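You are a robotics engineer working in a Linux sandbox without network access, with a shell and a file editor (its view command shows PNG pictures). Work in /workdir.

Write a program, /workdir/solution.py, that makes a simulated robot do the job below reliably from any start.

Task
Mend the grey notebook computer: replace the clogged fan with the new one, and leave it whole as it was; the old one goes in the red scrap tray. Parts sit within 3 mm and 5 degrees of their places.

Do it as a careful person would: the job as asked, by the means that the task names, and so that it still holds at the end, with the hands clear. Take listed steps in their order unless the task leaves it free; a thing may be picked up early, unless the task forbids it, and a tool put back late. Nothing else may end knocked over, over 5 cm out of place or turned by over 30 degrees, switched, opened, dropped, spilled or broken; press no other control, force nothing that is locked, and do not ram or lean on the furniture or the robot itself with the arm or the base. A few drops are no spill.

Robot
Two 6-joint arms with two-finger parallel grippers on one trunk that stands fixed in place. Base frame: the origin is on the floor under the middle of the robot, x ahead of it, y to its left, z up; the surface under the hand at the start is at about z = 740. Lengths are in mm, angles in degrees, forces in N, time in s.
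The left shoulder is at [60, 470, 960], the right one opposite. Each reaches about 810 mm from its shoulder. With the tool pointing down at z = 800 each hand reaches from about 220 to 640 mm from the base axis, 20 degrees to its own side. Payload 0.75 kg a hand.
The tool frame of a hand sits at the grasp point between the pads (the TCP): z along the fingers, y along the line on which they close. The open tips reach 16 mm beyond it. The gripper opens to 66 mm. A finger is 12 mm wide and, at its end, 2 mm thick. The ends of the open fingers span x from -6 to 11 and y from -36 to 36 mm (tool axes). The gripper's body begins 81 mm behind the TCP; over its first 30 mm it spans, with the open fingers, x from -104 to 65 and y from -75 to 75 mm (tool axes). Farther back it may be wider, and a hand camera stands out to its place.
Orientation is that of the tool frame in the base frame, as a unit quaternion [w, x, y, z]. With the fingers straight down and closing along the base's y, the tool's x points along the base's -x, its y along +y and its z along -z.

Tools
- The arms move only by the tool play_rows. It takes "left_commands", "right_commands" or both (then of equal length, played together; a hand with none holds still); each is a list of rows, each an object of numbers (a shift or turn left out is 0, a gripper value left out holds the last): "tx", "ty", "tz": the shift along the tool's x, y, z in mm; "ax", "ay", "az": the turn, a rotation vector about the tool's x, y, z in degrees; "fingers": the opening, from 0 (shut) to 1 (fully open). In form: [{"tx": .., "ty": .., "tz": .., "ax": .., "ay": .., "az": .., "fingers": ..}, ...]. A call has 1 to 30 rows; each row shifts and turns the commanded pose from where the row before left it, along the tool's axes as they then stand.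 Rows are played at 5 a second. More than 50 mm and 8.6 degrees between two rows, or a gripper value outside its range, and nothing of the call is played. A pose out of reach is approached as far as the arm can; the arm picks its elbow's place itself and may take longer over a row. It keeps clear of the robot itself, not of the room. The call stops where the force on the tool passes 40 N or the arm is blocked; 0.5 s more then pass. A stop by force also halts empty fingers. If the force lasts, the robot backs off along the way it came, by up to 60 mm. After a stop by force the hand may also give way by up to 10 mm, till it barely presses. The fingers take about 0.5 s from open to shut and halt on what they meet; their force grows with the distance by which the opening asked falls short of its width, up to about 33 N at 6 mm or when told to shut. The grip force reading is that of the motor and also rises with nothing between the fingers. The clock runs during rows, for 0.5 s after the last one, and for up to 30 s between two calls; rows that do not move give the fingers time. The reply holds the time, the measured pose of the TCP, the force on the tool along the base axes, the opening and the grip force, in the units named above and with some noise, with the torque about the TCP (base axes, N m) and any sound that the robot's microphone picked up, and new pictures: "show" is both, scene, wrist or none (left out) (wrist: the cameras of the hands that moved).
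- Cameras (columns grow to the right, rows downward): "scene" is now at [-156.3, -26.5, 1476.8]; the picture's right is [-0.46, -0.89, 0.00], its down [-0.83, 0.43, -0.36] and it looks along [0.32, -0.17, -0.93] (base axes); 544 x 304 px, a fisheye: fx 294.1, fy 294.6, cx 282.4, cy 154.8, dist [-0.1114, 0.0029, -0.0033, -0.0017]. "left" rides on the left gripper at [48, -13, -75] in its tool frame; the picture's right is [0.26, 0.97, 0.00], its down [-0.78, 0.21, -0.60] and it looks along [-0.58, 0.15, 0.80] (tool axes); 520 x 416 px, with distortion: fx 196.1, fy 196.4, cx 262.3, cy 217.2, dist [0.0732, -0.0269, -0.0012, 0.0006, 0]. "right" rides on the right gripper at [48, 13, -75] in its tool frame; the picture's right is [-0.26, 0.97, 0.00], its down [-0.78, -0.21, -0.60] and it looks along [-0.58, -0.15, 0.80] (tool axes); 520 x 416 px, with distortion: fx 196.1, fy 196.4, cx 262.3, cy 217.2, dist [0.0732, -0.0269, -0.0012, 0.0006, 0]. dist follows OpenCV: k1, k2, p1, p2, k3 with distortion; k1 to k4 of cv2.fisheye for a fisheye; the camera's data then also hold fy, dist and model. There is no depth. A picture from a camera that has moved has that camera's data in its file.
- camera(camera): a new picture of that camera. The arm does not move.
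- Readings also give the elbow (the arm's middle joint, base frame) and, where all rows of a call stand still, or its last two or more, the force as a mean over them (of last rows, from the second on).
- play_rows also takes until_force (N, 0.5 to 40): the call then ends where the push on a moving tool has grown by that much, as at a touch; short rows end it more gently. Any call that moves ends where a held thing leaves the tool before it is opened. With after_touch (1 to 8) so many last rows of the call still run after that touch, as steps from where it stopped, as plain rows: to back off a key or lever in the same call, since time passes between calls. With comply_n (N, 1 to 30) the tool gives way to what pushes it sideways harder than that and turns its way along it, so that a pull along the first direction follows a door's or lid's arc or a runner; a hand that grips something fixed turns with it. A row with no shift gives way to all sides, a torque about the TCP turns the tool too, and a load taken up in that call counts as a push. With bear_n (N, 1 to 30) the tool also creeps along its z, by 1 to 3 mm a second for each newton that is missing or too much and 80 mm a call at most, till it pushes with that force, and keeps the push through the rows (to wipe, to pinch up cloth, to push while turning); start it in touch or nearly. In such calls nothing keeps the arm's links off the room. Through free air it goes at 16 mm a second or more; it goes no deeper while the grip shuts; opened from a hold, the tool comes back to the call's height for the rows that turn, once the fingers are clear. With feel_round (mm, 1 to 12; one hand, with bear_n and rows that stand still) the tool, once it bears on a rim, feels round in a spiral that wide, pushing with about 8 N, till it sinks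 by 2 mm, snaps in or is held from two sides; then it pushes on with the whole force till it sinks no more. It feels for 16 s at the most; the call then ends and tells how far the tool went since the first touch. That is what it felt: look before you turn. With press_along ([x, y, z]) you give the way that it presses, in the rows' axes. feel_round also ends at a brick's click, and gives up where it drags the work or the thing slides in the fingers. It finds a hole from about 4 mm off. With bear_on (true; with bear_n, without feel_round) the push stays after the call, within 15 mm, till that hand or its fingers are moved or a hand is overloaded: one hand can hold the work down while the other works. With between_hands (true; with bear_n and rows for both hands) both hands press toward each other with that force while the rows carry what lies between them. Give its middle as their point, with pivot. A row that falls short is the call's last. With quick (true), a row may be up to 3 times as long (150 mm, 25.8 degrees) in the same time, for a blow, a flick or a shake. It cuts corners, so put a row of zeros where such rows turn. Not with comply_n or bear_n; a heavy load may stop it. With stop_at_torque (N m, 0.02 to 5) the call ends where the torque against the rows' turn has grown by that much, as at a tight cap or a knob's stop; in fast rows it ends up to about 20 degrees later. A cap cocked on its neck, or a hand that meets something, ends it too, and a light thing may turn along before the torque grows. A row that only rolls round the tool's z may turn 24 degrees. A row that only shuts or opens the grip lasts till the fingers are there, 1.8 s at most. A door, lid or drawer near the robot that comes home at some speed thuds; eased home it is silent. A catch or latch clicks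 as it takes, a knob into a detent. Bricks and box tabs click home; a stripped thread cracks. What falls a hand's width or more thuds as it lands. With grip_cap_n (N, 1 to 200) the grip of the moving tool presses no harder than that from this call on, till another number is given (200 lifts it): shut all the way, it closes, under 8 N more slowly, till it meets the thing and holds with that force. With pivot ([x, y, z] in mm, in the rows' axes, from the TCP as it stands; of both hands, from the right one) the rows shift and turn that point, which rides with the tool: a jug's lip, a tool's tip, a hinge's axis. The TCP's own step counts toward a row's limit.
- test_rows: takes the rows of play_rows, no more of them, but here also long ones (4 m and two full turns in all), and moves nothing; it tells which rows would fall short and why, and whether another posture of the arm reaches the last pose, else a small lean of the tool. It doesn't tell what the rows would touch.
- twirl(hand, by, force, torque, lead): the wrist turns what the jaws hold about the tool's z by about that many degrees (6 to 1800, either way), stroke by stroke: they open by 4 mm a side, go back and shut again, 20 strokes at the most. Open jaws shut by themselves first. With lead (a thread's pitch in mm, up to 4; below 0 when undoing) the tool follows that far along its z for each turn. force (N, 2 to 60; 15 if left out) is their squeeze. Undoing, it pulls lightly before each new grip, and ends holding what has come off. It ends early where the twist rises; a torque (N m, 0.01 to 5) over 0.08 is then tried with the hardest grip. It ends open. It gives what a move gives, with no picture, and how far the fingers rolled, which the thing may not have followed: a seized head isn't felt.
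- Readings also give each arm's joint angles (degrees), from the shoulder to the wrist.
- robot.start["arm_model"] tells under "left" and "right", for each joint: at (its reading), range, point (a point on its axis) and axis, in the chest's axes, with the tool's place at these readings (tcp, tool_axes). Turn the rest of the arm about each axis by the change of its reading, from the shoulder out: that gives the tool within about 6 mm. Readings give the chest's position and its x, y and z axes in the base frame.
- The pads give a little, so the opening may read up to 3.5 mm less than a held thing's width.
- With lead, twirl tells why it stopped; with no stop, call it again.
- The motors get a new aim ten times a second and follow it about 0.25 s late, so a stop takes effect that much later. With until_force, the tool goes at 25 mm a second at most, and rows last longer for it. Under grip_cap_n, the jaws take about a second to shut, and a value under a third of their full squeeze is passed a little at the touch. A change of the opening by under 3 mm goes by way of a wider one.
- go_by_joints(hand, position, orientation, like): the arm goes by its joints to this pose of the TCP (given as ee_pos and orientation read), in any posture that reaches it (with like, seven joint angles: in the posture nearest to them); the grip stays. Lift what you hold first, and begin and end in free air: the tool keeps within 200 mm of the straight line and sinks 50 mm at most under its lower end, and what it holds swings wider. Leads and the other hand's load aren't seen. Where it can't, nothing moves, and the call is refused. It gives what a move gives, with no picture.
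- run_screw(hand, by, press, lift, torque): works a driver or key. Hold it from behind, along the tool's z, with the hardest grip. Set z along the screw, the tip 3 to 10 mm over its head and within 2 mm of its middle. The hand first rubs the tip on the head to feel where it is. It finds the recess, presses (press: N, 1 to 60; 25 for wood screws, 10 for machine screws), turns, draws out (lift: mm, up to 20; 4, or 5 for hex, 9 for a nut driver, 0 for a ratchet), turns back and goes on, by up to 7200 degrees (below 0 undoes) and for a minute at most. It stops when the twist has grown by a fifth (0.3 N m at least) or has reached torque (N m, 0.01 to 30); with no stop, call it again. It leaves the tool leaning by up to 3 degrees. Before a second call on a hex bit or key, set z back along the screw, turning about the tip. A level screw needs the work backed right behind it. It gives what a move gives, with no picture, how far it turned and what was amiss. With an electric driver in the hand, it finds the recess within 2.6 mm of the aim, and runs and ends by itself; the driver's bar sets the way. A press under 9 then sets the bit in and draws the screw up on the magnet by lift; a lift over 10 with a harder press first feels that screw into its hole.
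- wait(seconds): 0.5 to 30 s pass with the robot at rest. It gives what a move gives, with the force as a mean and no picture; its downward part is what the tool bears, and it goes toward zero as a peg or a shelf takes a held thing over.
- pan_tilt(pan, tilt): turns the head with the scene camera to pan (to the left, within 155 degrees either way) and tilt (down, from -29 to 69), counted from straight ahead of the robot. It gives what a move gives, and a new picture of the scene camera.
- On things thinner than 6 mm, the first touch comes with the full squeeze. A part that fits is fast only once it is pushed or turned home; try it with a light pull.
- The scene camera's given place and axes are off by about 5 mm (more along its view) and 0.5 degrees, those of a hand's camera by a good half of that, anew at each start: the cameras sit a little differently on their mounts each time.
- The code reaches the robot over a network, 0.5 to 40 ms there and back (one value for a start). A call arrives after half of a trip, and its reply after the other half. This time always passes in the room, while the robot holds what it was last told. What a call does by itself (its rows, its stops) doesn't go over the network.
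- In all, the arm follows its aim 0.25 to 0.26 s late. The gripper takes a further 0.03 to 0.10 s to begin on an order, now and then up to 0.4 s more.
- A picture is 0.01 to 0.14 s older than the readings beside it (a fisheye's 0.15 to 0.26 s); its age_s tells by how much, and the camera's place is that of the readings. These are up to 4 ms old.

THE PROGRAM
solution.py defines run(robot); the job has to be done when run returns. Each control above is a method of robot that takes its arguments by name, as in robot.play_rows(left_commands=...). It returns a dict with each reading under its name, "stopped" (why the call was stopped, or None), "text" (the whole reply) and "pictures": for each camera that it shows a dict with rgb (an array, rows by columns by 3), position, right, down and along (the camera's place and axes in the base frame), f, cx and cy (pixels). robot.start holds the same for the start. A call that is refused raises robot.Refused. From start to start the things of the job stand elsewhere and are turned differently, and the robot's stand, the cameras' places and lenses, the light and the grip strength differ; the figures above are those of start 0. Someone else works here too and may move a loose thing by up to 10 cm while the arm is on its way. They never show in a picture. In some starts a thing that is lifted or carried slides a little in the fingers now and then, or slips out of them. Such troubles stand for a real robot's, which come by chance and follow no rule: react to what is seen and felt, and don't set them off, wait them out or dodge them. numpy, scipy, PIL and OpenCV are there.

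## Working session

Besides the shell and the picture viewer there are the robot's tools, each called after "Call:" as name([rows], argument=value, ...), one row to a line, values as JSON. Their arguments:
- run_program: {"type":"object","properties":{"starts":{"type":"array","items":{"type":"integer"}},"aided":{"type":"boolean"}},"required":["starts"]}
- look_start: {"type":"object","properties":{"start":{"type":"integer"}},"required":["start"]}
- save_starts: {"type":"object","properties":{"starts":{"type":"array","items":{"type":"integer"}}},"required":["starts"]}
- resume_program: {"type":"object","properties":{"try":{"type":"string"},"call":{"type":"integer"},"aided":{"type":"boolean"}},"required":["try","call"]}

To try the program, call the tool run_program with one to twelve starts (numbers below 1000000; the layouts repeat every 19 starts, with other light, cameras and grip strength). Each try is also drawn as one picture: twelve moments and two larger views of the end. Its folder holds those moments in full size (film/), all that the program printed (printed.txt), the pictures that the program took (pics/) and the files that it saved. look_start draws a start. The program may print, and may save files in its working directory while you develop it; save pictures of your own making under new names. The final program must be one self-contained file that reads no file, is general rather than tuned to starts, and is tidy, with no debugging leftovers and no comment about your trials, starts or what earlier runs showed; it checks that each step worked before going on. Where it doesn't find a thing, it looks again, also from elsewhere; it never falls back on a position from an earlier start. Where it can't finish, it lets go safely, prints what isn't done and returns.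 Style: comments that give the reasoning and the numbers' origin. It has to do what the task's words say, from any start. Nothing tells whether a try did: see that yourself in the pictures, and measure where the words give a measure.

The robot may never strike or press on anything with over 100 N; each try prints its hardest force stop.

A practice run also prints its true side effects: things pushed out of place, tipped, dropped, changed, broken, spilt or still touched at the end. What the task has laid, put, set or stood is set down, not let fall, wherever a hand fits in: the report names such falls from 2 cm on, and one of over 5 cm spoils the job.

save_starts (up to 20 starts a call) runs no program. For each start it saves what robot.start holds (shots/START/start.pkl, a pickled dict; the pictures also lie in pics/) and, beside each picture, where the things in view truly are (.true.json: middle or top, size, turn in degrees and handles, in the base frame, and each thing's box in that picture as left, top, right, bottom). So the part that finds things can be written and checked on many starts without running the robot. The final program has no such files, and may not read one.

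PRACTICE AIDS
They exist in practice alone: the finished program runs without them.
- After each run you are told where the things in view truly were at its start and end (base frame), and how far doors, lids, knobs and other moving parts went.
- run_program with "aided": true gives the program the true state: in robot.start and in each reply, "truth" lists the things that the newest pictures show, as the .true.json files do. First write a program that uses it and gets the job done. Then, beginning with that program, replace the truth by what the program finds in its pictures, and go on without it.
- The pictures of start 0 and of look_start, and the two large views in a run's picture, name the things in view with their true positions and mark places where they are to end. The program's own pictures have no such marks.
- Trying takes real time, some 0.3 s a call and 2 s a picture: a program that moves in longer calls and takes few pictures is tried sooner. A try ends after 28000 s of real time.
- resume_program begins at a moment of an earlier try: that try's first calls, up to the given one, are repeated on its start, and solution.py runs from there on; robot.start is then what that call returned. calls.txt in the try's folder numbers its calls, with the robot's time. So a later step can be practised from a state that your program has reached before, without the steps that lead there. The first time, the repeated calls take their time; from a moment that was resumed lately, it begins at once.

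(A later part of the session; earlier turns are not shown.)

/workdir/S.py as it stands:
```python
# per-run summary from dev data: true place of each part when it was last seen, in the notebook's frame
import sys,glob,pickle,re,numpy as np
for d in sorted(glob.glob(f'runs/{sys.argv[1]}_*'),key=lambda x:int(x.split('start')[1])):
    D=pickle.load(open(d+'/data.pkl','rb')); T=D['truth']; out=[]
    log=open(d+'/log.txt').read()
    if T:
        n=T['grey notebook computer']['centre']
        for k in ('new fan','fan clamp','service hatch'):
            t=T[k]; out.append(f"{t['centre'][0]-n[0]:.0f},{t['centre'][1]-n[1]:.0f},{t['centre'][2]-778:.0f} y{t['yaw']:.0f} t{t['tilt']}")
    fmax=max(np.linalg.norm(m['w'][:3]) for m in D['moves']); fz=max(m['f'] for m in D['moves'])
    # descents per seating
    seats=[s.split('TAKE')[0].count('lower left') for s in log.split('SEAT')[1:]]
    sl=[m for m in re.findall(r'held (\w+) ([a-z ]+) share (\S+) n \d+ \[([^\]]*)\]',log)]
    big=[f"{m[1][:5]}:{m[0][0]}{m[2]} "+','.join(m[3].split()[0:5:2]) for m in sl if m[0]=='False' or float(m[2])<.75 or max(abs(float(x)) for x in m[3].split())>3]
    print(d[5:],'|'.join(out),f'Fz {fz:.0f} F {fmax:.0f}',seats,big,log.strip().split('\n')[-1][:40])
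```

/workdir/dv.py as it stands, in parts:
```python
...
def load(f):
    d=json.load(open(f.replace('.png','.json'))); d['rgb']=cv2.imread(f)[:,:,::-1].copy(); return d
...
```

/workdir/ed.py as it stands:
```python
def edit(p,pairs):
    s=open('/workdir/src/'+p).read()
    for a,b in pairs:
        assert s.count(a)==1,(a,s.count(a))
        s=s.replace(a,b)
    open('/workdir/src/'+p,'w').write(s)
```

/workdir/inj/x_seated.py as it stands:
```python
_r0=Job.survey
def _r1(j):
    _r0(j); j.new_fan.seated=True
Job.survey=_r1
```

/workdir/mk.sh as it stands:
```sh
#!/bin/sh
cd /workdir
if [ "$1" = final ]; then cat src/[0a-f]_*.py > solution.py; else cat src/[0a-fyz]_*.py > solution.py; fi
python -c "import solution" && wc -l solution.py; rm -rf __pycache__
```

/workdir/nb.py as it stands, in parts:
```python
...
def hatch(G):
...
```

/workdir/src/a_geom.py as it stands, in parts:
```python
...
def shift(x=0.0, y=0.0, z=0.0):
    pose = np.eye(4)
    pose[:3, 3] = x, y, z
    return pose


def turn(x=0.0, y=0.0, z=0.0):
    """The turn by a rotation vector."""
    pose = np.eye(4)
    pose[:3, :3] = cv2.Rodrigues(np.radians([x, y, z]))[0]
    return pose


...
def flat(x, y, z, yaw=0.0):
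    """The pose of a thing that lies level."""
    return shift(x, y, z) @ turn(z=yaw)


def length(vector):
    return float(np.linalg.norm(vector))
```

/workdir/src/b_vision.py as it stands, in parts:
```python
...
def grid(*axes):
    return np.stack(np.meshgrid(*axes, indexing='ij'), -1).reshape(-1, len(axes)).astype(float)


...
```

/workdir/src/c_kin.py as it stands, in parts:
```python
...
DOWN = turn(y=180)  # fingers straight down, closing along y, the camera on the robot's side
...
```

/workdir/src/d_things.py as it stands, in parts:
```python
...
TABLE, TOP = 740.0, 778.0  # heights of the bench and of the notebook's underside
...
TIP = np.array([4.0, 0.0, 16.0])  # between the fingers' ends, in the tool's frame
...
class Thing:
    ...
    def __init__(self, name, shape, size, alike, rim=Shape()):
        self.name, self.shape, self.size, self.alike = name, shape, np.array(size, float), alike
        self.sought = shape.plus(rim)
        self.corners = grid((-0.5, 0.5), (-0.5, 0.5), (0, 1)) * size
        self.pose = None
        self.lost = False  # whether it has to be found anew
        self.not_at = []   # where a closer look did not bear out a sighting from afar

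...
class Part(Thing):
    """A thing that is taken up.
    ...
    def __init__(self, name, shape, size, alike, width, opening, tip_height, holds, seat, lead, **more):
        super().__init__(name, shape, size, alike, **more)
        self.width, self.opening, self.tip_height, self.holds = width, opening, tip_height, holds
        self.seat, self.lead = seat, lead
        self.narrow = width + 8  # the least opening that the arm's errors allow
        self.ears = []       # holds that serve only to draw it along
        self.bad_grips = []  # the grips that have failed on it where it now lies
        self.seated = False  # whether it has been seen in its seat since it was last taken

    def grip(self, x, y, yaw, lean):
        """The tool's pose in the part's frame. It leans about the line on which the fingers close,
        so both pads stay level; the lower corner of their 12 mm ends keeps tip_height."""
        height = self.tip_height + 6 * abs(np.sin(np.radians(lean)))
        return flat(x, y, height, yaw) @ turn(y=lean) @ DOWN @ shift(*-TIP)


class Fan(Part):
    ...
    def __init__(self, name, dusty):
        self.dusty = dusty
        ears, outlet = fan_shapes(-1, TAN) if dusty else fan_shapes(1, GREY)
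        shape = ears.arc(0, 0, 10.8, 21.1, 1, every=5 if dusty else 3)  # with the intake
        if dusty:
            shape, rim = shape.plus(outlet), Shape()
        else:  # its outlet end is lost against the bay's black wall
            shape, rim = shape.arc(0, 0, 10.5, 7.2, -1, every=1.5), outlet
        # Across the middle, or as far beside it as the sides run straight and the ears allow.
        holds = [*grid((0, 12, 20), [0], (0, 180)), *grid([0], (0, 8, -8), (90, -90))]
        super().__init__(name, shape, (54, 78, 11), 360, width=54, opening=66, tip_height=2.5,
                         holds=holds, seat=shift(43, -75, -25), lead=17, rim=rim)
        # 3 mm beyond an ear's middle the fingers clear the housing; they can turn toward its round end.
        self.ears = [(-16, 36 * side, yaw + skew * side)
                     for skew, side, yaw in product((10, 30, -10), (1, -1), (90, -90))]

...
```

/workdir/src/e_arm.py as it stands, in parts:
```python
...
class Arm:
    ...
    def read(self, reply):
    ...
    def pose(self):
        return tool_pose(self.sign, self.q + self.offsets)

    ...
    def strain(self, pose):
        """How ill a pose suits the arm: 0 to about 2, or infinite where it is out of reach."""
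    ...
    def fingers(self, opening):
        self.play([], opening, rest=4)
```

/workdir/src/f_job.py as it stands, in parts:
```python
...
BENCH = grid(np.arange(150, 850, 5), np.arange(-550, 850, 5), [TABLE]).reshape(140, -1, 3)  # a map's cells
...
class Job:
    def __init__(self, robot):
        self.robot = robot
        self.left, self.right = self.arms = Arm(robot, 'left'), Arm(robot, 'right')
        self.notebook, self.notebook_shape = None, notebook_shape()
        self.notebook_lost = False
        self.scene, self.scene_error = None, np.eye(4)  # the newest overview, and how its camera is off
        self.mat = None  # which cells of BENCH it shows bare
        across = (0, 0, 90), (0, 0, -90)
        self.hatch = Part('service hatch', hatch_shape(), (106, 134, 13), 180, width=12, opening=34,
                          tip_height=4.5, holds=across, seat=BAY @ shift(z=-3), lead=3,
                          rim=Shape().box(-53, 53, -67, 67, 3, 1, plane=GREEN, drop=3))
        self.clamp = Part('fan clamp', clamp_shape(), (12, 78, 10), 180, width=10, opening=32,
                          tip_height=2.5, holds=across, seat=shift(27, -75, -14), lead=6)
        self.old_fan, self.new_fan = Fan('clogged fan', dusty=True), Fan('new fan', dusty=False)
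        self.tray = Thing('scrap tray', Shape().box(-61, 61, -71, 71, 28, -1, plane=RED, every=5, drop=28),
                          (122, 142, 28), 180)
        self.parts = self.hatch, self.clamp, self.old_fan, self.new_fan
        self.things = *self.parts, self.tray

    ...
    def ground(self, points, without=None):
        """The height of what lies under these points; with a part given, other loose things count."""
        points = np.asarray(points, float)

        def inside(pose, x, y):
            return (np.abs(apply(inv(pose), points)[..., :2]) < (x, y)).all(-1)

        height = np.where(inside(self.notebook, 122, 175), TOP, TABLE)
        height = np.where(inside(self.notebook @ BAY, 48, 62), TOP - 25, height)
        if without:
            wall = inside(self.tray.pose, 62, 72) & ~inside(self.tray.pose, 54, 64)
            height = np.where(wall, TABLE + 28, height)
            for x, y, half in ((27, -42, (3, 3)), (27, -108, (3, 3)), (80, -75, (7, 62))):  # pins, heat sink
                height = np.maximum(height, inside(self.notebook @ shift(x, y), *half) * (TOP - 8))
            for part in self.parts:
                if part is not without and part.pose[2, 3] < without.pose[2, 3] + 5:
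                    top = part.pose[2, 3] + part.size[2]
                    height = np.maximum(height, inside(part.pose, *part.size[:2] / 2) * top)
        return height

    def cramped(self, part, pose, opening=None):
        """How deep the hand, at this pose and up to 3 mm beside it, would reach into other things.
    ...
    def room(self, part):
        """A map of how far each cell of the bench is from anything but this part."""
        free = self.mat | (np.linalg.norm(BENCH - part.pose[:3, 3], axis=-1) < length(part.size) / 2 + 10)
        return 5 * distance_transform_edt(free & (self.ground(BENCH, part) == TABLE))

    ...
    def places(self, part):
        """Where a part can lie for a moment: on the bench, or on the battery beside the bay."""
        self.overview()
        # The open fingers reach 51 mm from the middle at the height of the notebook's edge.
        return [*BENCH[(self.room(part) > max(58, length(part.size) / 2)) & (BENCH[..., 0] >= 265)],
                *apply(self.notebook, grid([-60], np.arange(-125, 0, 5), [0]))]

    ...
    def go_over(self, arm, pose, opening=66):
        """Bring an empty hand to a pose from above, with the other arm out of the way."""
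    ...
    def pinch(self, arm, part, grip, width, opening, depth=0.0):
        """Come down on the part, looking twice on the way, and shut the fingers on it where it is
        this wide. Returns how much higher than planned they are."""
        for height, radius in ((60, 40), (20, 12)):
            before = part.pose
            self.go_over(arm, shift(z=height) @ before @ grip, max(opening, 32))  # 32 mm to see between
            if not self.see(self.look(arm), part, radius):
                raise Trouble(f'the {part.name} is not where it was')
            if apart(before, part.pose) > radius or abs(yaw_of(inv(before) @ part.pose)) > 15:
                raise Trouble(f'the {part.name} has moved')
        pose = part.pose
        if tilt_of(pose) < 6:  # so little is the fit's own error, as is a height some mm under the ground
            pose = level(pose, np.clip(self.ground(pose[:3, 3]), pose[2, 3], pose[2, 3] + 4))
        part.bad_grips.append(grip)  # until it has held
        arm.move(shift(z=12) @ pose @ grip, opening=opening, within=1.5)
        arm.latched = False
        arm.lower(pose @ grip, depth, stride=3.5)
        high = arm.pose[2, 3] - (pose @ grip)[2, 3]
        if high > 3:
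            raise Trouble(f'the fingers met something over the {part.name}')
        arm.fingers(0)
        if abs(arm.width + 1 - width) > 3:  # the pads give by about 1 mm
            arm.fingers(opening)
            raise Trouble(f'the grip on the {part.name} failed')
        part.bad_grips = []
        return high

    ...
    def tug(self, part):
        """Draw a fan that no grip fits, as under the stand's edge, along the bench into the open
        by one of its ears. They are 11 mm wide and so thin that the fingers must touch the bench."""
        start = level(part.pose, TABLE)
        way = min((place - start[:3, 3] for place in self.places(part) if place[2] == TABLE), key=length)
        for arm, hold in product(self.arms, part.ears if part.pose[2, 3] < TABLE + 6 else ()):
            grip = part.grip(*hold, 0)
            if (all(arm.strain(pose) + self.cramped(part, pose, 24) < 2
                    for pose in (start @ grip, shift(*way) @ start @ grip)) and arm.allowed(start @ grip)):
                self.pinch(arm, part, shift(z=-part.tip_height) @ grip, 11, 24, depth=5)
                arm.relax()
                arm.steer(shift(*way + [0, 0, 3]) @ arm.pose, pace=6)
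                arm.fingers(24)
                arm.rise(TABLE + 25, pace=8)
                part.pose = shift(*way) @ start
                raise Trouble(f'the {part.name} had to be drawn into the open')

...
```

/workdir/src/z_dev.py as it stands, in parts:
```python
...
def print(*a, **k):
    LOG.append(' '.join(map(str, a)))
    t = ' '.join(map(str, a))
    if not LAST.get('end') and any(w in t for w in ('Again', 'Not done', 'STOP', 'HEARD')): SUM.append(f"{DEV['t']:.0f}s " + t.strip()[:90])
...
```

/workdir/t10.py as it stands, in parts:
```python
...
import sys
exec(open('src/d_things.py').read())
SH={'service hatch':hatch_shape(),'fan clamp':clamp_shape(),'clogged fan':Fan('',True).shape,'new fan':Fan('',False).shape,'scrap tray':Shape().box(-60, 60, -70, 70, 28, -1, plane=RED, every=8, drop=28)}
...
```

Call:
run_program(starts=[44,45,46,47,48,49,50,51,52,53,54,55], aided=true)

```text
start 44: the program ran to its end; ended at 492 s after 352 calls; force stops 0; side effects: none; picture: runs/029_start44/film.png
truly, at the start (base frame, mm): new fan middle [257.0, -189.0, 745.0], turned 36.0 degrees; service hatch middle [375.0, 0.0, 782.0], turned -90.0 degrees; red scrap tray top [410.0, -350.0, 744.0], turned -90.0 degrees; grey notebook computer middle [340.0, 75.0, 764.0], turned -90.0 degrees; red scrap tray middle [410.0, -350.0, 754.0], turned -90.0 degrees; leaflet middle [613.0, 46.0, 873.0], turned -80.0 degrees
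truly, at the end (base frame, mm): new fan middle [383.0, -1.0, 758.0], turned -91.0 degrees; fan clamp middle [402.0, 270.0, 745.0], turned 3.0 degrees; service hatch middle [352.0, 420.0, 746.0], turned -89.0 degrees; clogged fan middle [411.0, -350.0, 749.0], turned -89.0 degrees; red scrap tray top [410.0, -350.0, 744.0], turned -90.0 degrees; red scrap tray middle [410.0, -350.0, 754.0], turned -90.0 degrees; blue test mainboard middle [430.0, -830.0, 765.0], turned -90.0 degrees; grey notebook computer middle [340.0, 75.0, 764.0], turned -90.0 degrees
81s 27 pop | 122s 57 pop | 303s Again: the fan clamp is not where it was | 309s Again: no hand can take the fan clamp where it lies | 335s Again: no hand can take the fan clamp where it lies | 363s Again: no hand can take the fan clamp where it lies | 390s Again: no hand can take the fan clamp where it lies | 421s Again: no hand can take the fan clamp where it lies | 446s Again: no hand can take the fan clamp where it lies | 472s Again: no hand can take the fan clamp where it lies | 472s Not done: clamp the new fan; refit the hatch; see that the clogged fan is still in the tra

start 45: the program ran to its end; ended at 483 s after 312 calls; force stops 0; side effects: none; picture: runs/029_start45/film.png
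truly, at the start (base frame, mm): new fan middle [375.0, -108.0, 745.0], turned 153.0 degrees; service hatch middle [375.0, 100.0, 782.0], turned -90.0 degrees; red scrap tray top [410.0, -250.0, 744.0], turned -90.0 degrees; grey notebook computer middle [340.0, 175.0, 764.0], turned -90.0 degrees; red scrap tray middle [410.0, -250.0, 754.0], turned -90.0 degrees; leaflet middle [648.0, 157.0, 873.0], turned -98.0 degrees
truly, at the end (base frame, mm): service hatch middle [375.0, 100.0, 782.0], turned -90.0 degrees; clogged fan middle [413.0, -250.0, 749.0], turned -90.0 degrees; red scrap tray top [410.0, -250.0, 744.0], turned -90.0 degrees; red scrap tray middle [410.0, -250.0, 754.0], turned -90.0 degrees; blue test mainboard middle [430.0, -730.0, 765.0], turned -90.0 degrees; grey notebook computer middle [340.0, 175.0, 764.0], turned -90.0 degrees; leaflet middle [648.0, 157.0, 873.0], turned -98.0 degrees
87s 28 pop | 128s 58 pop | 391s 253 snap | 410s Again: the service hatch is not where it was | 460s 300 snap

start 46: the program ran to its end; ended at 489 s after 314 calls; force stops 0; side effects: none; picture: runs/029_start46/film.png
truly, at the start (base frame, mm): new fan middle [456.0, -211.0, 745.0], turned -45.0 degrees; service hatch middle [375.0, 0.0, 782.0], turned -90.0 degrees; red scrap tray top [410.0, -350.0, 744.0], turned -90.0 degrees; red scrap tray middle [410.0, -350.0, 754.0], turned -90.0 degrees; grey notebook computer middle [340.0, 75.0, 764.0], turned -90.0 degrees; leaflet middle [611.0, 110.0, 873.0], turned -86.0 degrees
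truly, at the end (base frame, mm): service hatch middle [375.0, 0.0, 782.0], turned -90.0 degrees; clogged fan middle [411.0, -349.0, 749.0], turned -90.0 degrees; red scrap tray top [410.0, -350.0, 744.0], turned -90.0 degrees; red scrap tray middle [410.0, -350.0, 754.0], turned -90.0 degrees; blue test mainboard middle [430.0, -830.0, 765.0], turned -90.0 degrees; grey notebook computer middle [340.0, 75.0, 764.0], turned -90.0 degrees
88s 27 pop | 128s 56 pop | 303s Again: the fan clamp is not where it was | 414s 261 snap | 467s 301 snap

start 47: the program ran to its end; ended at 457 s after 295 calls; force stops 0; side effects: none; picture: runs/029_start47/film.png
truly, at the start (base frame, mm): new fan middle [440.0, -62.0, 745.0], turned 12.0 degrees; service hatch middle [375.0, 150.0, 782.0], turned -90.0 degrees; red scrap tray top [410.0, -200.0, 744.0], turned -90.0 degrees; grey notebook computer middle [340.0, 225.0, 764.0], turned -90.0 degrees; red scrap tray middle [410.0, -200.0, 754.0], turned -90.0 degrees; leaflet middle [662.0, 131.0, 873.0], turned -100.0 degrees
truly, at the end (base frame, mm): service hatch middle [375.0, 150.0, 782.0], turned -90.0 degrees; clogged fan middle [411.0, -201.0, 749.0], turned -90.0 degrees; red scrap tray top [410.0, -200.0, 744.0], turned -90.0 degrees; blue test mainboard middle [430.0, -680.0, 765.0], turned -90.0 degrees; grey notebook computer middle [340.0, 225.0, 764.0], turned -90.0 degrees; red scrap tray middle [410.0, -200.0, 754.0], turned -90.0 degrees
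87s 26 pop | 129s 57 pop | 390s 251 snap | 433s 283 snap

start 48: the program ran to its end; ended at 455 s after 306 calls; force stops 0; side effects: none; picture: runs/029_start48/film.png
truly, at the start (base frame, mm): new fan middle [445.0, -37.0, 745.0], turned -28.0 degrees; service hatch middle [375.0, 150.0, 782.0], turned -90.0 degrees; red scrap tray top [410.0, -200.0, 744.0], turned -90.0 degrees; grey notebook computer middle [340.0, 225.0, 764.0], turned -90.0 degrees; red scrap tray middle [410.0, -200.0, 754.0], turned -90.0 degrees; leaflet middle [654.0, 108.0, 873.0], turned -85.0 degrees
truly, at the end (base frame, mm): service hatch middle [375.0, 150.0, 782.0], turned -90.0 degrees; clogged fan middle [412.0, -197.0, 749.0], turned -90.0 degrees; red scrap tray top [410.0, -200.0, 744.0], turned -90.0 degrees; blue test mainboard middle [430.0, -680.0, 765.0], turned -90.0 degrees; grey notebook computer middle [340.0, 225.0, 764.0], turned -90.0 degrees; red scrap tray middle [410.0, -200.0, 754.0], turned -90.0 degrees
85s 26 pop | 128s 57 pop | 382s 258 snap | 428s 292 snap

start 49: the program ran to its end; ended at 448 s after 295 calls; force stops 0; side effects: none; picture: runs/029_start49/film.png
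truly, at the start (base frame, mm): new fan middle [480.0, -38.0, 745.0], turned -162.0 degrees; service hatch middle [425.0, 150.0, 782.0], turned -90.0 degrees; red scrap tray top [460.0, -200.0, 744.0], turned -90.0 degrees; grey notebook computer middle [390.0, 225.0, 764.0], turned -90.0 degrees; leaflet middle [717.0, 188.0, 873.0], turned -94.0 degrees; red scrap tray middle [460.0, -200.0, 754.0], turned -90.0 degrees
truly, at the end (base frame, mm): service hatch middle [425.0, 150.0, 782.0], turned -90.0 degrees; clogged fan middle [463.0, -199.0, 749.0], turned -90.0 degrees; red scrap tray top [460.0, -200.0, 744.0], turned -90.0 degrees; grey notebook computer middle [390.0, 225.0, 764.0], turned -90.0 degrees; blue test mainboard middle [480.0, -680.0, 765.0], turned -90.0 degrees; red scrap tray middle [460.0, -200.0, 754.0], turned -90.0 degrees
82s 27 pop | 124s 57 pop | 378s 250 snap | 423s 283 snap

start 50: the program ran to its end; ended at 452 s after 293 calls; force stops 0; side effects: none; picture: runs/029_start50/film.png
truly, at the start (base frame, mm): new fan middle [336.0, -156.0, 745.0], turned -77.0 degrees; service hatch middle [425.0, 50.0, 782.0], turned -90.0 degrees; red scrap tray top [460.0, -300.0, 744.0], turned -90.0 degrees; grey notebook computer middle [390.0, 125.0, 764.0], turned -90.0 degrees; leaflet middle [743.0, 95.0, 873.0], turned -81.0 degrees; red scrap tray middle [460.0, -300.0, 754.0], turned -90.0 degrees
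truly, at the end (base frame, mm): service hatch middle [425.0, 50.0, 782.0], turned -90.0 degrees; clogged fan middle [462.0, -301.0, 749.0], turned -91.0 degrees; red scrap tray top [460.0, -300.0, 744.0], turned -90.0 degrees; red scrap tray middle [460.0, -300.0, 754.0], turned -90.0 degrees; blue test mainboard middle [480.0, -780.0, 765.0], turned -90.0 degrees; grey notebook computer middle [390.0, 125.0, 764.0], turned -90.0 degrees
88s 27 pop | 129s 56 pop | 383s 246 snap | 430s 281 snap

start 51: the program ran to its end; ended at 463 s after 299 calls; force stops 0; side effects: none; picture: runs/029_start51/film.png
truly, at the start (base frame, mm): new fan middle [468.0, -79.0, 745.0], turned -5.0 degrees; service hatch middle [375.0, 100.0, 782.0], turned -90.0 degrees; red scrap tray top [410.0, -250.0, 744.0], turned -90.0 degrees; red scrap tray middle [410.0, -250.0, 754.0], turned -90.0 degrees; grey notebook computer middle [340.0, 175.0, 764.0], turned -90.0 degrees; leaflet middle [679.0, 120.0, 873.0], turned -103.0 degrees
truly, at the end (base frame, mm): service hatch middle [375.0, 100.0, 782.0], turned -90.0 degrees; clogged fan middle [412.0, -251.0, 749.0], turned -90.0 degrees; red scrap tray top [410.0, -250.0, 744.0], turned -90.0 degrees; red scrap tray middle [410.0, -250.0, 754.0], turned -90.0 degrees; blue test mainboard middle [430.0, -730.0, 765.0], turned -90.0 degrees; grey notebook computer middle [340.0, 175.0, 764.0], turned -90.0 degrees
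86s 28 pop | 131s 63 pop | 395s 254 snap | 440s 287 snap

start 52: the program ran to its end; ended at 457 s after 301 calls; force stops 0; side effects: none; picture: runs/029_start52/film.png
truly, at the start (base frame, mm): new fan middle [303.0, -74.0, 745.0], turned 14.0 degrees; service hatch middle [375.0, 100.0, 782.0], turned -90.0 degrees; red scrap tray top [410.0, -250.0, 744.0], turned -90.0 degrees; grey notebook computer middle [340.0, 175.0, 764.0], turned -90.0 degrees; red scrap tray middle [410.0, -250.0, 754.0], turned -90.0 degrees; leaflet middle [660.0, 26.0, 873.0], turned -109.0 degrees
truly, at the end (base frame, mm): service hatch middle [375.0, 100.0, 782.0], turned -90.0 degrees; clogged fan middle [411.0, -249.0, 749.0], turned -90.0 degrees; red scrap tray top [410.0, -250.0, 744.0], turned -90.0 degrees; red scrap tray middle [410.0, -250.0, 754.0], turned -90.0 degrees; blue test mainboard middle [430.0, -730.0, 765.0], turned -90.0 degrees; grey notebook computer middle [340.0, 175.0, 764.0], turned -90.0 degrees
89s 27 pop | 131s 59 pop | 387s 252 snap | 434s 288 snap

start 53: the program ran to its end; ended at 582 s after 354 calls; force stops 0; side effects: none; picture: runs/029_start53/film.png
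truly, at the start (base frame, mm): new fan middle [514.0, -136.0, 745.0], turned 58.0 degrees; service hatch middle [475.0, 50.0, 782.0], turned -90.0 degrees; red scrap tray top [510.0, -300.0, 744.0], turned -90.0 degrees; grey notebook computer middle [440.0, 125.0, 764.0], turned -90.0 degrees; red scrap tray middle [510.0, -300.0, 754.0], turned -90.0 degrees; leaflet middle [721.0, 166.0, 873.0], turned -87.0 degrees
truly, at the end (base frame, mm): service hatch middle [475.0, 50.0, 782.0], turned -90.0 degrees; clogged fan middle [510.0, -300.0, 749.0], turned -90.0 degrees; red scrap tray top [510.0, -300.0, 744.0], turned -90.0 degrees; red scrap tray middle [510.0, -300.0, 754.0], turned -90.0 degrees; grey notebook computer middle [440.0, 125.0, 764.0], turned -90.0 degrees; blue test mainboard middle [530.0, -780.0, 765.0], turned -90.0 degrees
84s 26 pop | 128s 58 pop | 342s Again: the new fan has moved | 478s 275 snap | 480s 276 pop | 482s Again: the fan clamp does not sit fast in its place | 518s 310 snap | 559s 343 snap

start 54: the program ran to its end; ended at 454 s after 295 calls; force stops 0; side effects: none; picture: runs/029_start54/film.png
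truly, at the start (base frame, mm): new fan middle [532.0, -18.0, 745.0], turned 78.0 degrees; service hatch middle [425.0, 150.0, 782.0], turned -90.0 degrees; red scrap tray top [460.0, -200.0, 744.0], turned -90.0 degrees; red scrap tray middle [460.0, -200.0, 754.0], turned -90.0 degrees; grey notebook computer middle [390.0, 225.0, 764.0], turned -90.0 degrees
truly, at the end (base frame, mm): service hatch middle [425.0, 150.0, 782.0], turned -90.0 degrees; clogged fan middle [463.0, -200.0, 749.0], turned -91.0 degrees; red scrap tray top [460.0, -200.0, 744.0], turned -90.0 degrees; grey notebook computer middle [390.0, 225.0, 764.0], turned -90.0 degrees; blue test mainboard middle [480.0, -680.0, 765.0], turned -90.0 degrees; red scrap tray middle [460.0, -200.0, 754.0], turned -90.0 degrees
88s 27 pop | 128s 57 pop | 385s 250 snap | 430s 284 snap

start 55: the program ran to its end; ended at 495 s after 316 calls; force stops 0; side effects: none; picture: runs/029_start55/film.png
truly, at the start (base frame, mm): new fan middle [472.0, -82.0, 745.0], turned 147.0 degrees; service hatch middle [425.0, 100.0, 782.0], turned -90.0 degrees; red scrap tray top [460.0, -250.0, 744.0], turned -90.0 degrees; grey notebook computer middle [390.0, 175.0, 764.0], turned -90.0 degrees; red scrap tray middle [460.0, -250.0, 754.0], turned -90.0 degrees
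truly, at the end (base frame, mm): service hatch middle [425.0, 100.0, 782.0], turned -90.0 degrees; clogged fan middle [460.0, -249.0, 749.0], turned -90.0 degrees; red scrap tray top [460.0, -250.0, 744.0], turned -90.0 degrees; red scrap tray middle [460.0, -250.0, 754.0], turned -90.0 degrees; blue test mainboard middle [480.0, -730.0, 765.0], turned -90.0 degrees; grey notebook computer middle [390.0, 175.0, 764.0], turned -90.0 degrees
85s 27 pop | 127s 58 pop | 218s Again: the clogged fan is not where it was | 422s 267 snap | 470s 302 snap
```

```bash
cd /workdir && python S.py 029 | cut -c1-200; python - <<'E'
import pickle,glob,numpy as np
# jumps of loose things between pictures while no hand held them
for d in sorted(glob.glob('runs/01[4568]_*')+glob.glob('runs/02[269]_*')):
    try: D=pickle.load(open(d+'/data.pkl','rb'))
    except Exception: continue
    log=open(d+'/log.txt').read()
    Ps=D['pics']
    for a,b in zip(Ps,Ps[1:]):
        if b['n']-a['n']>8 or a['part'] or b['part']: continue
        for k in ('new fan','fan clamp','service hatch','clogged fan','red scrap tray'):
            ta,tb=a['truth'].get(k),b['truth'].get(k)
            if ta and tb and b.get('seen',[0])[0]==k and np.linalg.norm(np.subtract(ta['centre'],tb['centre']))>8:
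                n=b['truth']['grey notebook computer']['centre']
                print(d[5:],b['n'],k,ta['centre'],ta['yaw'],'->',tb['centre'],tb['yaw'],'dist %.0f'%np.linalg.norm(np.subtract(ta['centre'],tb['centre'])),'nb',n[:2])
E
```

```text
029_start44 43,-76,-20 y-91 t0|62,195,-33 y3 t0|12,345,-32 y-89 t0 Fz 15 F 19 [1] [] Not done: clamp the new fan; refit the h
029_start45 42,-75,-20 y-90 t0|27,-75,-9 y-90 t0|35,-75,4 y-90 t0 Fz 14 F 15 [1, 1, 1] [] Done.
029_start46 43,-76,-20 y-90 t0|27,-75,-9 y-90 t0|35,-75,4 y-90 t0 Fz 10 F 14 [1, 1, 1] ['new f:T0.90 -0.3,7.,0.6'] Done.
029_start47 43,-75,-20 y-90 t0|27,-75,-9 y-90 t0|35,-75,4 y-90 t0 Fz 16 F 17 [1, 1, 1] [] Done.
029_start48 43,-75,-20 y-90 t0|27,-75,-9 y-90 t0|35,-75,4 y-90 t0 Fz 17 F 17 [1, 1, 1] ['new f:T0.96 1.,3.7,2.4'] Done.
029_start49 43,-76,-20 y-90 t0|27,-75,-9 y-90 t0|35,-75,4 y-90 t0 Fz 18 F 18 [1, 1, 1] ['new f:T0.95 -0.3,5.5,2.9'] Done.
029_start50 43,-76,-20 y-91 t0|27,-75,-9 y-90 t0|35,-75,4 y-90 t0 Fz 13 F 15 [1, 1, 1] [] Done.
029_start51 43,-76,-20 y-91 t0|27,-75,-9 y-90 t0|35,-75,4 y-90 t0 Fz 12 F 15 [1, 1, 1] ['new f:T0.89 0.5,4.5,1.1'] Done.
029_start52 43,-75,-20 y-90 t0|27,-75,-9 y-90 t0|35,-75,4 y-90 t0 Fz 17 F 18 [1, 1, 1] ['fan c:T0.97 -3.6,-2.,-0.1'] Done.
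029_start53 43,-75,-20 y-90 t0|27,-75,-9 y-90 t0|35,-75,4 y-90 t0 Fz 11 F 16 [1, 1, 1, 1] ['clogg:T0.97 -0.4,3.4,3.6'] Done.
029_start54 43,-75,-20 y-90 t0|27,-75,-9 y-90 t0|35,-75,4 y-90 t0 Fz 12 F 15 [1, 1, 1] ['fan c:T1.00 3.2,-0.9,0.3', 'clogg:T0.96 -1.7,6.2,1.6', 'clogg:T0.71 -0.,1.,-2.3'] Done.
029_start55 43,-76,-20 y-90 t0|27,-75,-9 y-90 t0|35,-75,4 y-90 t0 Fz 15 F 15 [1, 1, 1] ['clogg:T0.95 0.3,5.9,1.8', 'servi:T0.98 1.3,6.2,-1.3'] Done.Traceback (most recent call last):
  File "<stdin>", line 6, in <module>
FileNotFoundError: [Errno 2] No such file or directory: 'runs/014_start1/log.txt'
```

```bash
cd /workdir && grep -n -B8 -A12 'Again: the clogged' runs/029_start55/log.txt | cut -c1-230; grep -n -B10 -A3 'does not sit' runs/029_start53/log.txt | cut -c1-420; grep -n -B5 -A6 'Again: the fan clamp is not' runs/029_start44/log.txt | cut -c1-230
```

```text
56- 108   196s   fingers left 66 -> 65.8
57- 110   198s  look#15 left [267.8 -53.3 784.2] share 0.81 n 62 sure [ 0.9   0.15 -0.49 -2.83  2.18 -1.25]
58- 110   198s   see clogged fan True share 0.97 n 109 [est-true [-1.  -0.   1.6] yaw -0.6 tilt 1.5/0 true(nb) [-120. -233.  -33.]]
59- 114   209s TAKE right clogged fan at [264.1 -54.5 741.1   0.3   1.4  -0.8] grip yaw 0 lean 0
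60- 117   214s  look#16 right [269.7 -51.7 820.2] share 0.91 n 43 sure [-0.02  0.26 -0.27  1.    0.49 -2.44]
61- 117   214s   see clogged fan True share 0.98 n 109 [est-true [ 0.7  0.1 -0.7] yaw -0.4 tilt 0.5/0 true(nb) [-120. -233.  -33.]]
62- 119   218s  look#17 right [270.  -54.8 777.5] share 0.70 n 20 UNSURE [-0.02  0.26 -0.27  1.    0.49 -2.44]
63- 119   218s   see clogged fan False share 0.07 n 96 [est-true [-45.3  69.1  -0.7] yaw 11.6 tilt 0.5/0 true(nb) [ -74. -302.  -33.]]
64:Again: the clogged fan is not where it was
65- 121   222s  look#18 right [264.8 -57.  825.2] share 0.88 n 33 UNSURE [-0.02  0.26 -0.27  1.    0.49 -2.44]
66- 121   222s   see clogged fan False share 0.34 n 79 [est-true [-52.3  79.1  -0.7] yaw 12.6 tilt 0.0/0 true(nb) [ -67. -312.  -33.]]
67- 123   225s  look#19 right [265.2 -55.5 910.4] share 0.99 n 86 sure [-0.01  0.11 -0.04  0.87  0.46 -2.36]
68- 123   225s   see clogged fan True share 1.00 n 97 [est-true [ 1.7 -0.8 -2.5] yaw -0.6 tilt 1.6/0 true(nb) [ -67. -312.  -33.]]
69- 125   225s TAKE right clogged fan at [ 319.7 -134.7  737.    -1.4   -0.8  -13.9] grip yaw 90 lean 0
70- 128   232s  look#20 right [ 319.6 -129.5  818.3] share 0.93 n 511 sure [ 0.09  0.31 -0.84  0.94  1.72 -2.26]
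71- 128   232s   see clogged fan True share 1.00 n 109 [est-true [ 0.8 -1.1  1.7] yaw -0.0 tilt 0.7/0 true(nb) [ -67. -312.  -33.]]
72- 130   234s  look#21 right [ 319.1 -131.6  778.6] share 0.96 n 290 sure [ 0.02  0.21 -0.5   1.21  1.27 -2.48]
73- 130   234s   see clogged fan True share 0.99 n 109 [est-true [ 0.5 -1.1  1. ] yaw -0.1 tilt 0.6/0 true(nb) [ -67. -312.  -33.]]
74- 135   239s   lower right None end [ 0.7  0.1 -0.4] rot [ 0.3 -0.1  0. ] | (0.1 -0.3 12.5 2) (-0.4 -0.4 8.4 2) (-0.7 0.1 5.2 3) (0.2 0.5 1.6 3) (0.7 0.1 -0.4 3)
75- 136   241s   fingers right 0 -> 52.8
76- 140   246s  look#22 right [ 456.2 -240.8  805.7] share 0.84 n 331 sure [ 0.23  0.26 -0.43  1.04  1.29 -2.18]
124- 262   464s   held True fan clamp share 0.98 n 41 [ 0.6  0.2 -2.1 -0.  -0.6  0.2] [est-true [-0.2  0.3 -0.2] yaw 0.3 tilt 1.2/2 true(nb) [ 24. -76.  16.]]
125- 264   467s  look#35 left [470.6  52.9 798.7] share 1.00 n 155 sure [ 0.7  -0.07  0.15 -1.72 -1.16  1.88]
126- 264   467s   held True fan clamp share 1.00 n 41 [-0.2  0.   0.5  0.  -0.6  0.2] [est-true [ 0.5  0.3 -1.5] yaw 0.0 tilt 0.6/1 true(nb) [ 27. -77.  11.]]
127-   HEARD 275 snap
128- 275   478s   lower left None end [-0.3  0.8 -0.3] rot [-0.1 -0.4 -0.1] | (-0.1 -0.6 11.7 -2) (-0.2 0.7 10.7 0) (1.9 -0.4 9.3 2) (1.7 0.1 9.5 -2) (-0.2 0.5 7.4 -2) (-0.5 1.1 3.4 2) (-0.4 1.2 2.6 2) (-0.3 1.1 2.2 2) (-0.5 1.2 2.0 2) (-0.6 1.1 0.9 3) (-0.3 0.8 -0.3 6)
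129- 275   478s    relax [469.8  55.5 779.9] [ 3.1 -1.4  3.1] [ 2.2 -1.7  5.6]
130-   HEARD 276 pop
131- 276   480s   fingers left 32 -> 32.2
132- 278   482s  look#36 left [464.   59.6 804.6] share 1.00 n 226 sure [ 0.71  0.01 -0.02 -1.73 -1.01  2.05]
133- 278   482s   see fan clamp True share 0.98 n 62 [est-true [0.  0.4 0. ] yaw 0.2 tilt 2.5/0 true(nb) [ 27. -75.  -9.]]
134:Again: the fan clamp does not sit fast in its place
135- 281   489s  look#37 left [455.5  65.8 845. ] share 0.98 n 257 sure [ 0.61  0.2  -0.38 -1.52 -1.05  2.  ]
136- 281   489s   see fan clamp True share 0.98 n 53 [est-true [ 1.1  0.5 -1.7] yaw 0.4 tilt 1.1/0 true(nb) [ 27. -75.  -9.]]
137- 283   489s TAKE left fan clamp at [470.8  50.5 762.3   0.1   1.1   0.4] grip yaw 90 lean 10
90- 186   295s TAKE left fan clamp at [349.6 301.5 738.9   0.5  -1.9  89.7] grip yaw -90 lean 0
91- 190   301s  look#25 left [354.3 299.9 820.3] share 0.88 n 33 UNSURE [ 1.17  0.48 -0.23 -3.91  0.63 -0.8 ]
92- 190   301s   see fan clamp True share 1.00 n 62 [est-true [ 1.7  0.6 -2.2] yaw 0.3 tilt 1.2/0 true(nb) [ 12. 224. -33.]]
93- 192   303s  look#26 left [355.7 301.8 775.9] share 0.00 n 4 UNSURE [ 1.17  0.48 -0.23 -3.91  0.63 -0.8 ]
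94- 192   303s   see fan clamp False share 0.12 n 42 [est-true [-48.3  29.6  -2.2] yaw -2.7 tilt 1.2/0 true(nb) [ 62. 195. -33.]]
95:Again: the fan clamp is not where it was
96- 194   305s  look#27 left [348.2 303.6 827.7] share 0.94 n 33 UNSURE [ 1.17  0.48 -0.23 -3.91  0.63 -0.8 ]
97- 194   305s   see fan clamp True share 0.98 n 62 [est-true [ 5.6 -0.3 -5.3] yaw 0.1 tilt 2.3/0 true(nb) [ 62. 195. -33.]]
98-Again: no hand can take the fan clamp where it lies
99- 217   331s  look#28 left [403.8 269.6 832.2] share 0.97 n 99 sure [ 1.2   0.14  0.19 -3.98  0.35 -0.82]
100- 217   331s   see fan clamp True share 1.00 n 62 [est-true [ 1.   1.8 -2.1] yaw -0.3 tilt 1.3/0 true(nb) [ 62. 195. -33.]]
101-Again: no hand can take the fan clamp where it lies
```

```bash
cd /workdir && python - <<'E'
import pickle,glob,numpy as np
for d in sorted(glob.glob('runs/01[4568]_*')+glob.glob('runs/02[269]_*')):
    try: D=pickle.load(open(d+'/data.pkl','rb'))
    except Exception: continue
    Ps=D['pics']
    for i,(a,b) in enumerate(zip(Ps,Ps[1:])):
        if b['n']-a['n']>4 or a['part'] or b['part']: continue
        for k in ('new fan','fan clamp','service hatch','clogged fan','red scrap tray'):
            ta,tb=a['truth'].get(k),b['truth'].get(k)
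            if ta and tb and a.get('seen',[0])[0]==k and a['seen'][2] and np.linalg.norm(np.subtract(ta['centre'],tb['centre']))>3:
                n=b['truth']['grey notebook computer']['centre']; tb=Ps[min(i+3,len(Ps)-1)]['truth'][k]
                print(d[5:],b['n'],k,ta['centre'],ta['yaw'],'->',tb['centre'],tb['yaw'],'dist %.0f'%np.linalg.norm(np.subtract(ta['centre'],tb['centre'])),'nb',np.subtract(tb['centre'][:2],n[:2]))
E
python t10.py 1.4 0 029_start44 27 28
```

```text
014_start13 349 service hatch [345.0, 484.0, 746.0] -90.0 -> [334.0, 430.0, 746.0] -90.0 dist 55 nb [ -6. 255.]
014_start15 180 new fan [273.0, 34.0, 746.0] -91.0 -> [282.0, 68.0, 745.0] -89.0 dist 35 nb [-158.  -57.]
014_start18 116 clogged fan [274.0, -24.0, 746.0] -90.0 -> [313.0, -66.0, 745.0] -103.0 dist 57 nb [-127. -241.]
014_start4 119 clogged fan [267.0, -63.0, 746.0] -90.0 -> [313.0, -141.0, 745.0] -102.0 dist 91 nb [ -27. -316.]
014_start5 157 new fan [238.0, -133.0, 745.0] -148.0 -> [243.0, -213.0, 745.0] -150.0 dist 80 nb [ -97. -388.]
015_start15 262 service hatch [441.0, 432.0, 746.0] -90.0 -> [512.0, 419.0, 746.0] -91.0 dist 72 nb [ 72. 294.]
015_start18 276 service hatch [444.0, 482.0, 746.0] -90.0 -> [452.0, 557.0, 746.0] -90.0 dist 75 nb [ 12. 382.]
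016_start22 195 fan clamp [470.0, 482.0, 745.0] -90.0 -> [504.0, 408.0, 745.0] -96.0 dist 81 nb [164. 183.]
016_start25 120 new fan [257.0, -189.0, 745.0] 36.0 -> [210.0, -258.0, 745.0] 41.0 dist 83 nb [-130. -333.]
018_start35 151 new fan [532.0, -18.0, 745.0] 78.0 -> [575.0, -93.0, 745.0] 98.0 dist 86 nb [ 185. -318.]
018_start42 155 new fan [370.0, -79.0, 745.0] 122.0 -> [302.0, -134.0, 745.0] 120.0 dist 87 nb [ -38. -309.]
022_start10 114 clogged fan [258.0, -18.0, 746.0] -89.0 -> [223.0, -27.0, 745.0] -97.0 dist 36 nb [-117. -252.]
022_start2 255 fan clamp [347.0, 509.0, 745.0] 1.0 -> [252.0, 482.0, 745.0] 0.0 dist 99 nb [-88. 207.]
022_start4 174 new fan [423.0, -72.0, 745.0] 121.0 -> [465.0, -66.0, 745.0] 122.0 dist 42 nb [ 125. -241.]
022_start6 190 new fan [251.0, -189.0, 746.0] 35.0 -> [191.0, -187.0, 745.0] 38.0 dist 60 nb [-149. -262.]
022_start7 147 new fan [375.0, -108.0, 745.0] 153.0 -> [431.0, -105.0, 745.0] 150.0 dist 56 nb [  91. -280.]
026_start8 23 fan clamp [346.0, 280.0, 745.0] -9.0 -> [410.0, 326.0, 745.0] -6.0 dist 79 nb [ 70. 251.]
029_start44 192 fan clamp [352.0, 299.0, 745.0] 0.0 -> [402.0, 270.0, 745.0] 3.0 dist 58 nb [ 62. 195.]
029_start45 265 service hatch [352.0, 519.0, 746.0] -91.0 -> [382.0, 608.0, 746.0] -90.0 dist 94 nb [ 42. 433.]
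029_start46 185 fan clamp [348.0, 297.0, 745.0] 1.0 -> [400.0, 284.0, 745.0] -2.0 dist 54 nb [ 60. 209.]
029_start55 119 clogged fan [270.0, -58.0, 745.0] -90.0 -> [323.0, -137.0, 745.0] -103.0 dist 95 nb [ -67. -312.]
```

View /workdir/pics/v.png

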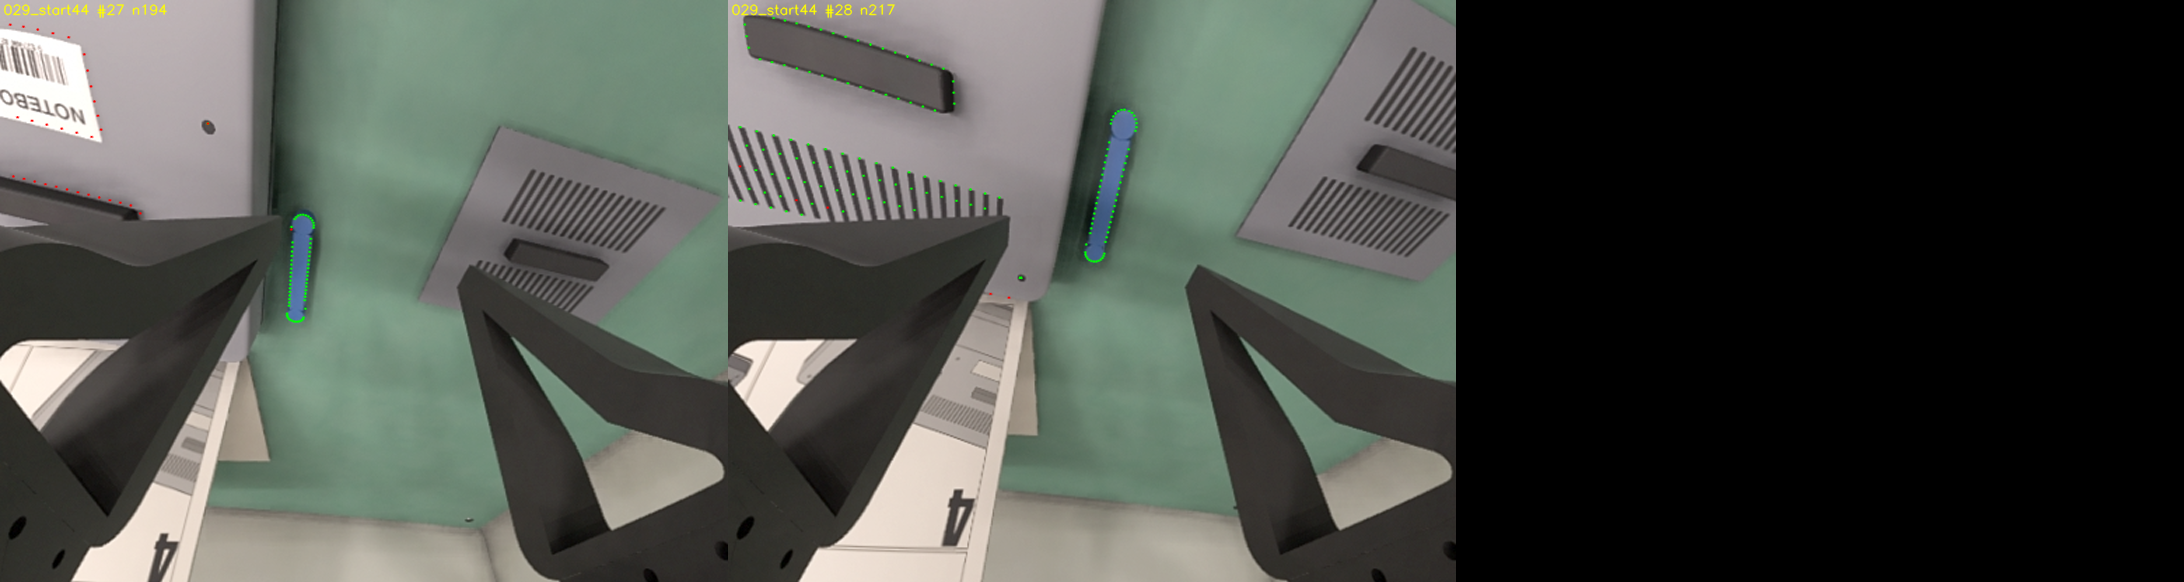

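```bash
cd /workdir && python - <<'E'
from ed import edit
edit('d_things.py',[
("""        self.ears = []       # holds that serve only to draw it along
""","""        # Grips that serve only to draw it along, with the width that they span and their opening.
        # Close beside a wall the hand has to cant, since the fingers' backs slope by 22 degrees.
        self.tugs = [(self.grip(*hold, cant=cant), width, self.narrow)
                     for cant, hold in product((12, -12, 24, -24), holds)]
"""),
('''    def grip(self, x, y, yaw, lean):
        """The tool's pose in the part's frame. It leans about the line on which the fingers close,
        so both pads stay level; the lower corner of their 12 mm ends keeps tip_height."""
        height = self.tip_height + 6 * abs(np.sin(np.radians(lean)))
        return flat(x, y, height, yaw) @ turn(y=lean) @ DOWN @ shift(*-TIP)
''','''    def grip(self, x, y, yaw, lean=0, cant=0):
        """The tool's pose in the part's frame. It leans about the line on which the fingers close,
        so that both pads stay level, and cants across it. The lowest corner of the fingers' ends,
        12 mm wide and 2 mm thick, keeps tip_height."""
        height = self.tip_height + np.abs(np.sin(np.radians([lean, cant]))) @ [6, self.narrow / 2 + 2]
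        return flat(x, y, height, yaw) @ turn(x=cant, y=lean) @ DOWN @ shift(*-TIP)
'''),
("""        # 3 mm beyond an ear's middle the fingers clear the housing; they can turn toward its round end.
        self.ears = [(-16, 36 * side, yaw + skew * side)
""","""        # It is drawn by an ear, 11 mm wide. 3 mm beyond the ear's middle the fingers clear the
        # housing, and they can turn toward its round end.
        self.tugs = [(self.grip(-16, 36 * side, yaw + skew * side), 11, 24)
"""),
("""        self.corners = grid((-0.5, 0.5), (-0.5, 0.5), (0, 1)) * size
""","""        self.corners = grid((-0.5, 0.5), (-0.5, 0.5), (0, 1)) * size
        self.blocks = [self.size]  # the boxes that fingers have to keep out of
"""),
])
edit('f_job.py',[
("""        self.clamp = Part('fan clamp',""","""        self.hatch.blocks = np.array([(106, 134, 3), (12, 60, 13)])  # plate and rib
        self.clamp = Part('fan clamp',"""),
("""                    top = part.pose[2, 3] + part.size[2]
                    height = np.maximum(height, inside(part.pose, *part.size[:2] / 2) * top)
""","""                    for x, y, z in part.blocks:
                        height = np.maximum(height, inside(part.pose, x / 2, y / 2) * (part.pose[2, 3] + z))
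"""),
("""        # The open fingers reach 51 mm from the middle at the height of the notebook's edge.
        return [*BENCH[(self.room(part) > max(58, length(part.size) / 2)) & (BENCH[..., 0] >= 265)],
""","""        # At the height of the notebook's edge each finger is 18 mm thick; the rest is for the arm's error.
        need = max(part.opening / 2 + 25, length(part.size) / 2)
        return [*BENCH[(self.room(part) > need) & (BENCH[..., 0] >= 265)],
"""),
("""        for height, radius in ((60, 40), (20, 12)):
            before = part.pose
            self.go_over(arm, shift(z=height) @ before @ grip, max(opening, 32))  # 32 mm to see between
""","""        for back, radius in ((60, 40), (20, 12)):
            before = part.pose
            self.go_over(arm, before @ grip @ shift(z=-back), max(opening, 32))  # 32 mm to see between
"""),
('''        """Draw a fan that no grip fits, as under the stand's edge, along the bench into the open
        by one of its ears. They are 11 mm wide and so thin that the fingers must touch the bench."""
''','''        """Draw a part that no grip fits, as under the stand's edge or close beside the notebook,
        along the bench into the open. There is so little to hold that the fingers touch the bench."""
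'''),
("""        for arm, hold in product(self.arms, part.ears if part.pose[2, 3] < TABLE + 6 else ()):
            grip = part.grip(*hold, 0)
            if (all(arm.strain(pose) + self.cramped(part, pose, 24) < 2
""","""        for arm, (grip, width, opening) in product(self.arms, part.tugs if part.pose[2, 3] < TABLE + 6 else ()):
            if (all(arm.strain(pose) + self.cramped(part, pose, opening) < 2
"""),
("@ grip, 11, 24, depth=5)","@ grip, width, opening, depth=5)"),
("""                arm.fingers(24)
""","""                arm.fingers(opening)
"""),
])
E
python mkres.py 029_start44 194 5 inj/x_seated.py; ./mk.sh
```

```text
1528 solution.py
```

Call:
resume_program(try="029_start44", call=194, aided=true)

```text
start 44: the program ran to its end; ended at 452 s after 119 calls; force stops 0; side effects: none; picture: runs/030_start44/film.png
truly, at the start (base frame, mm): new fan middle [257.0, -189.0, 745.0], turned 36.0 degrees; service hatch middle [375.0, 0.0, 782.0], turned -90.0 degrees; red scrap tray top [410.0, -350.0, 744.0], turned -90.0 degrees; grey notebook computer middle [340.0, 75.0, 764.0], turned -90.0 degrees; red scrap tray middle [410.0, -350.0, 754.0], turned -90.0 degrees; leaflet middle [613.0, 46.0, 873.0], turned -80.0 degrees
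truly, at the end (base frame, mm): service hatch middle [375.0, 0.0, 782.0], turned -90.0 degrees; clogged fan middle [411.0, -349.0, 749.0], turned -88.0 degrees; red scrap tray top [410.0, -350.0, 744.0], turned -90.0 degrees; red scrap tray middle [410.0, -350.0, 754.0], turned -90.0 degrees; blue test mainboard middle [430.0, -830.0, 765.0], turned -90.0 degrees; grey notebook computer middle [340.0, 75.0, 764.0], turned -90.0 degrees
350s Again: the fan clamp had to be drawn into the open | 383s 72 snap | 430s 107 snap
```

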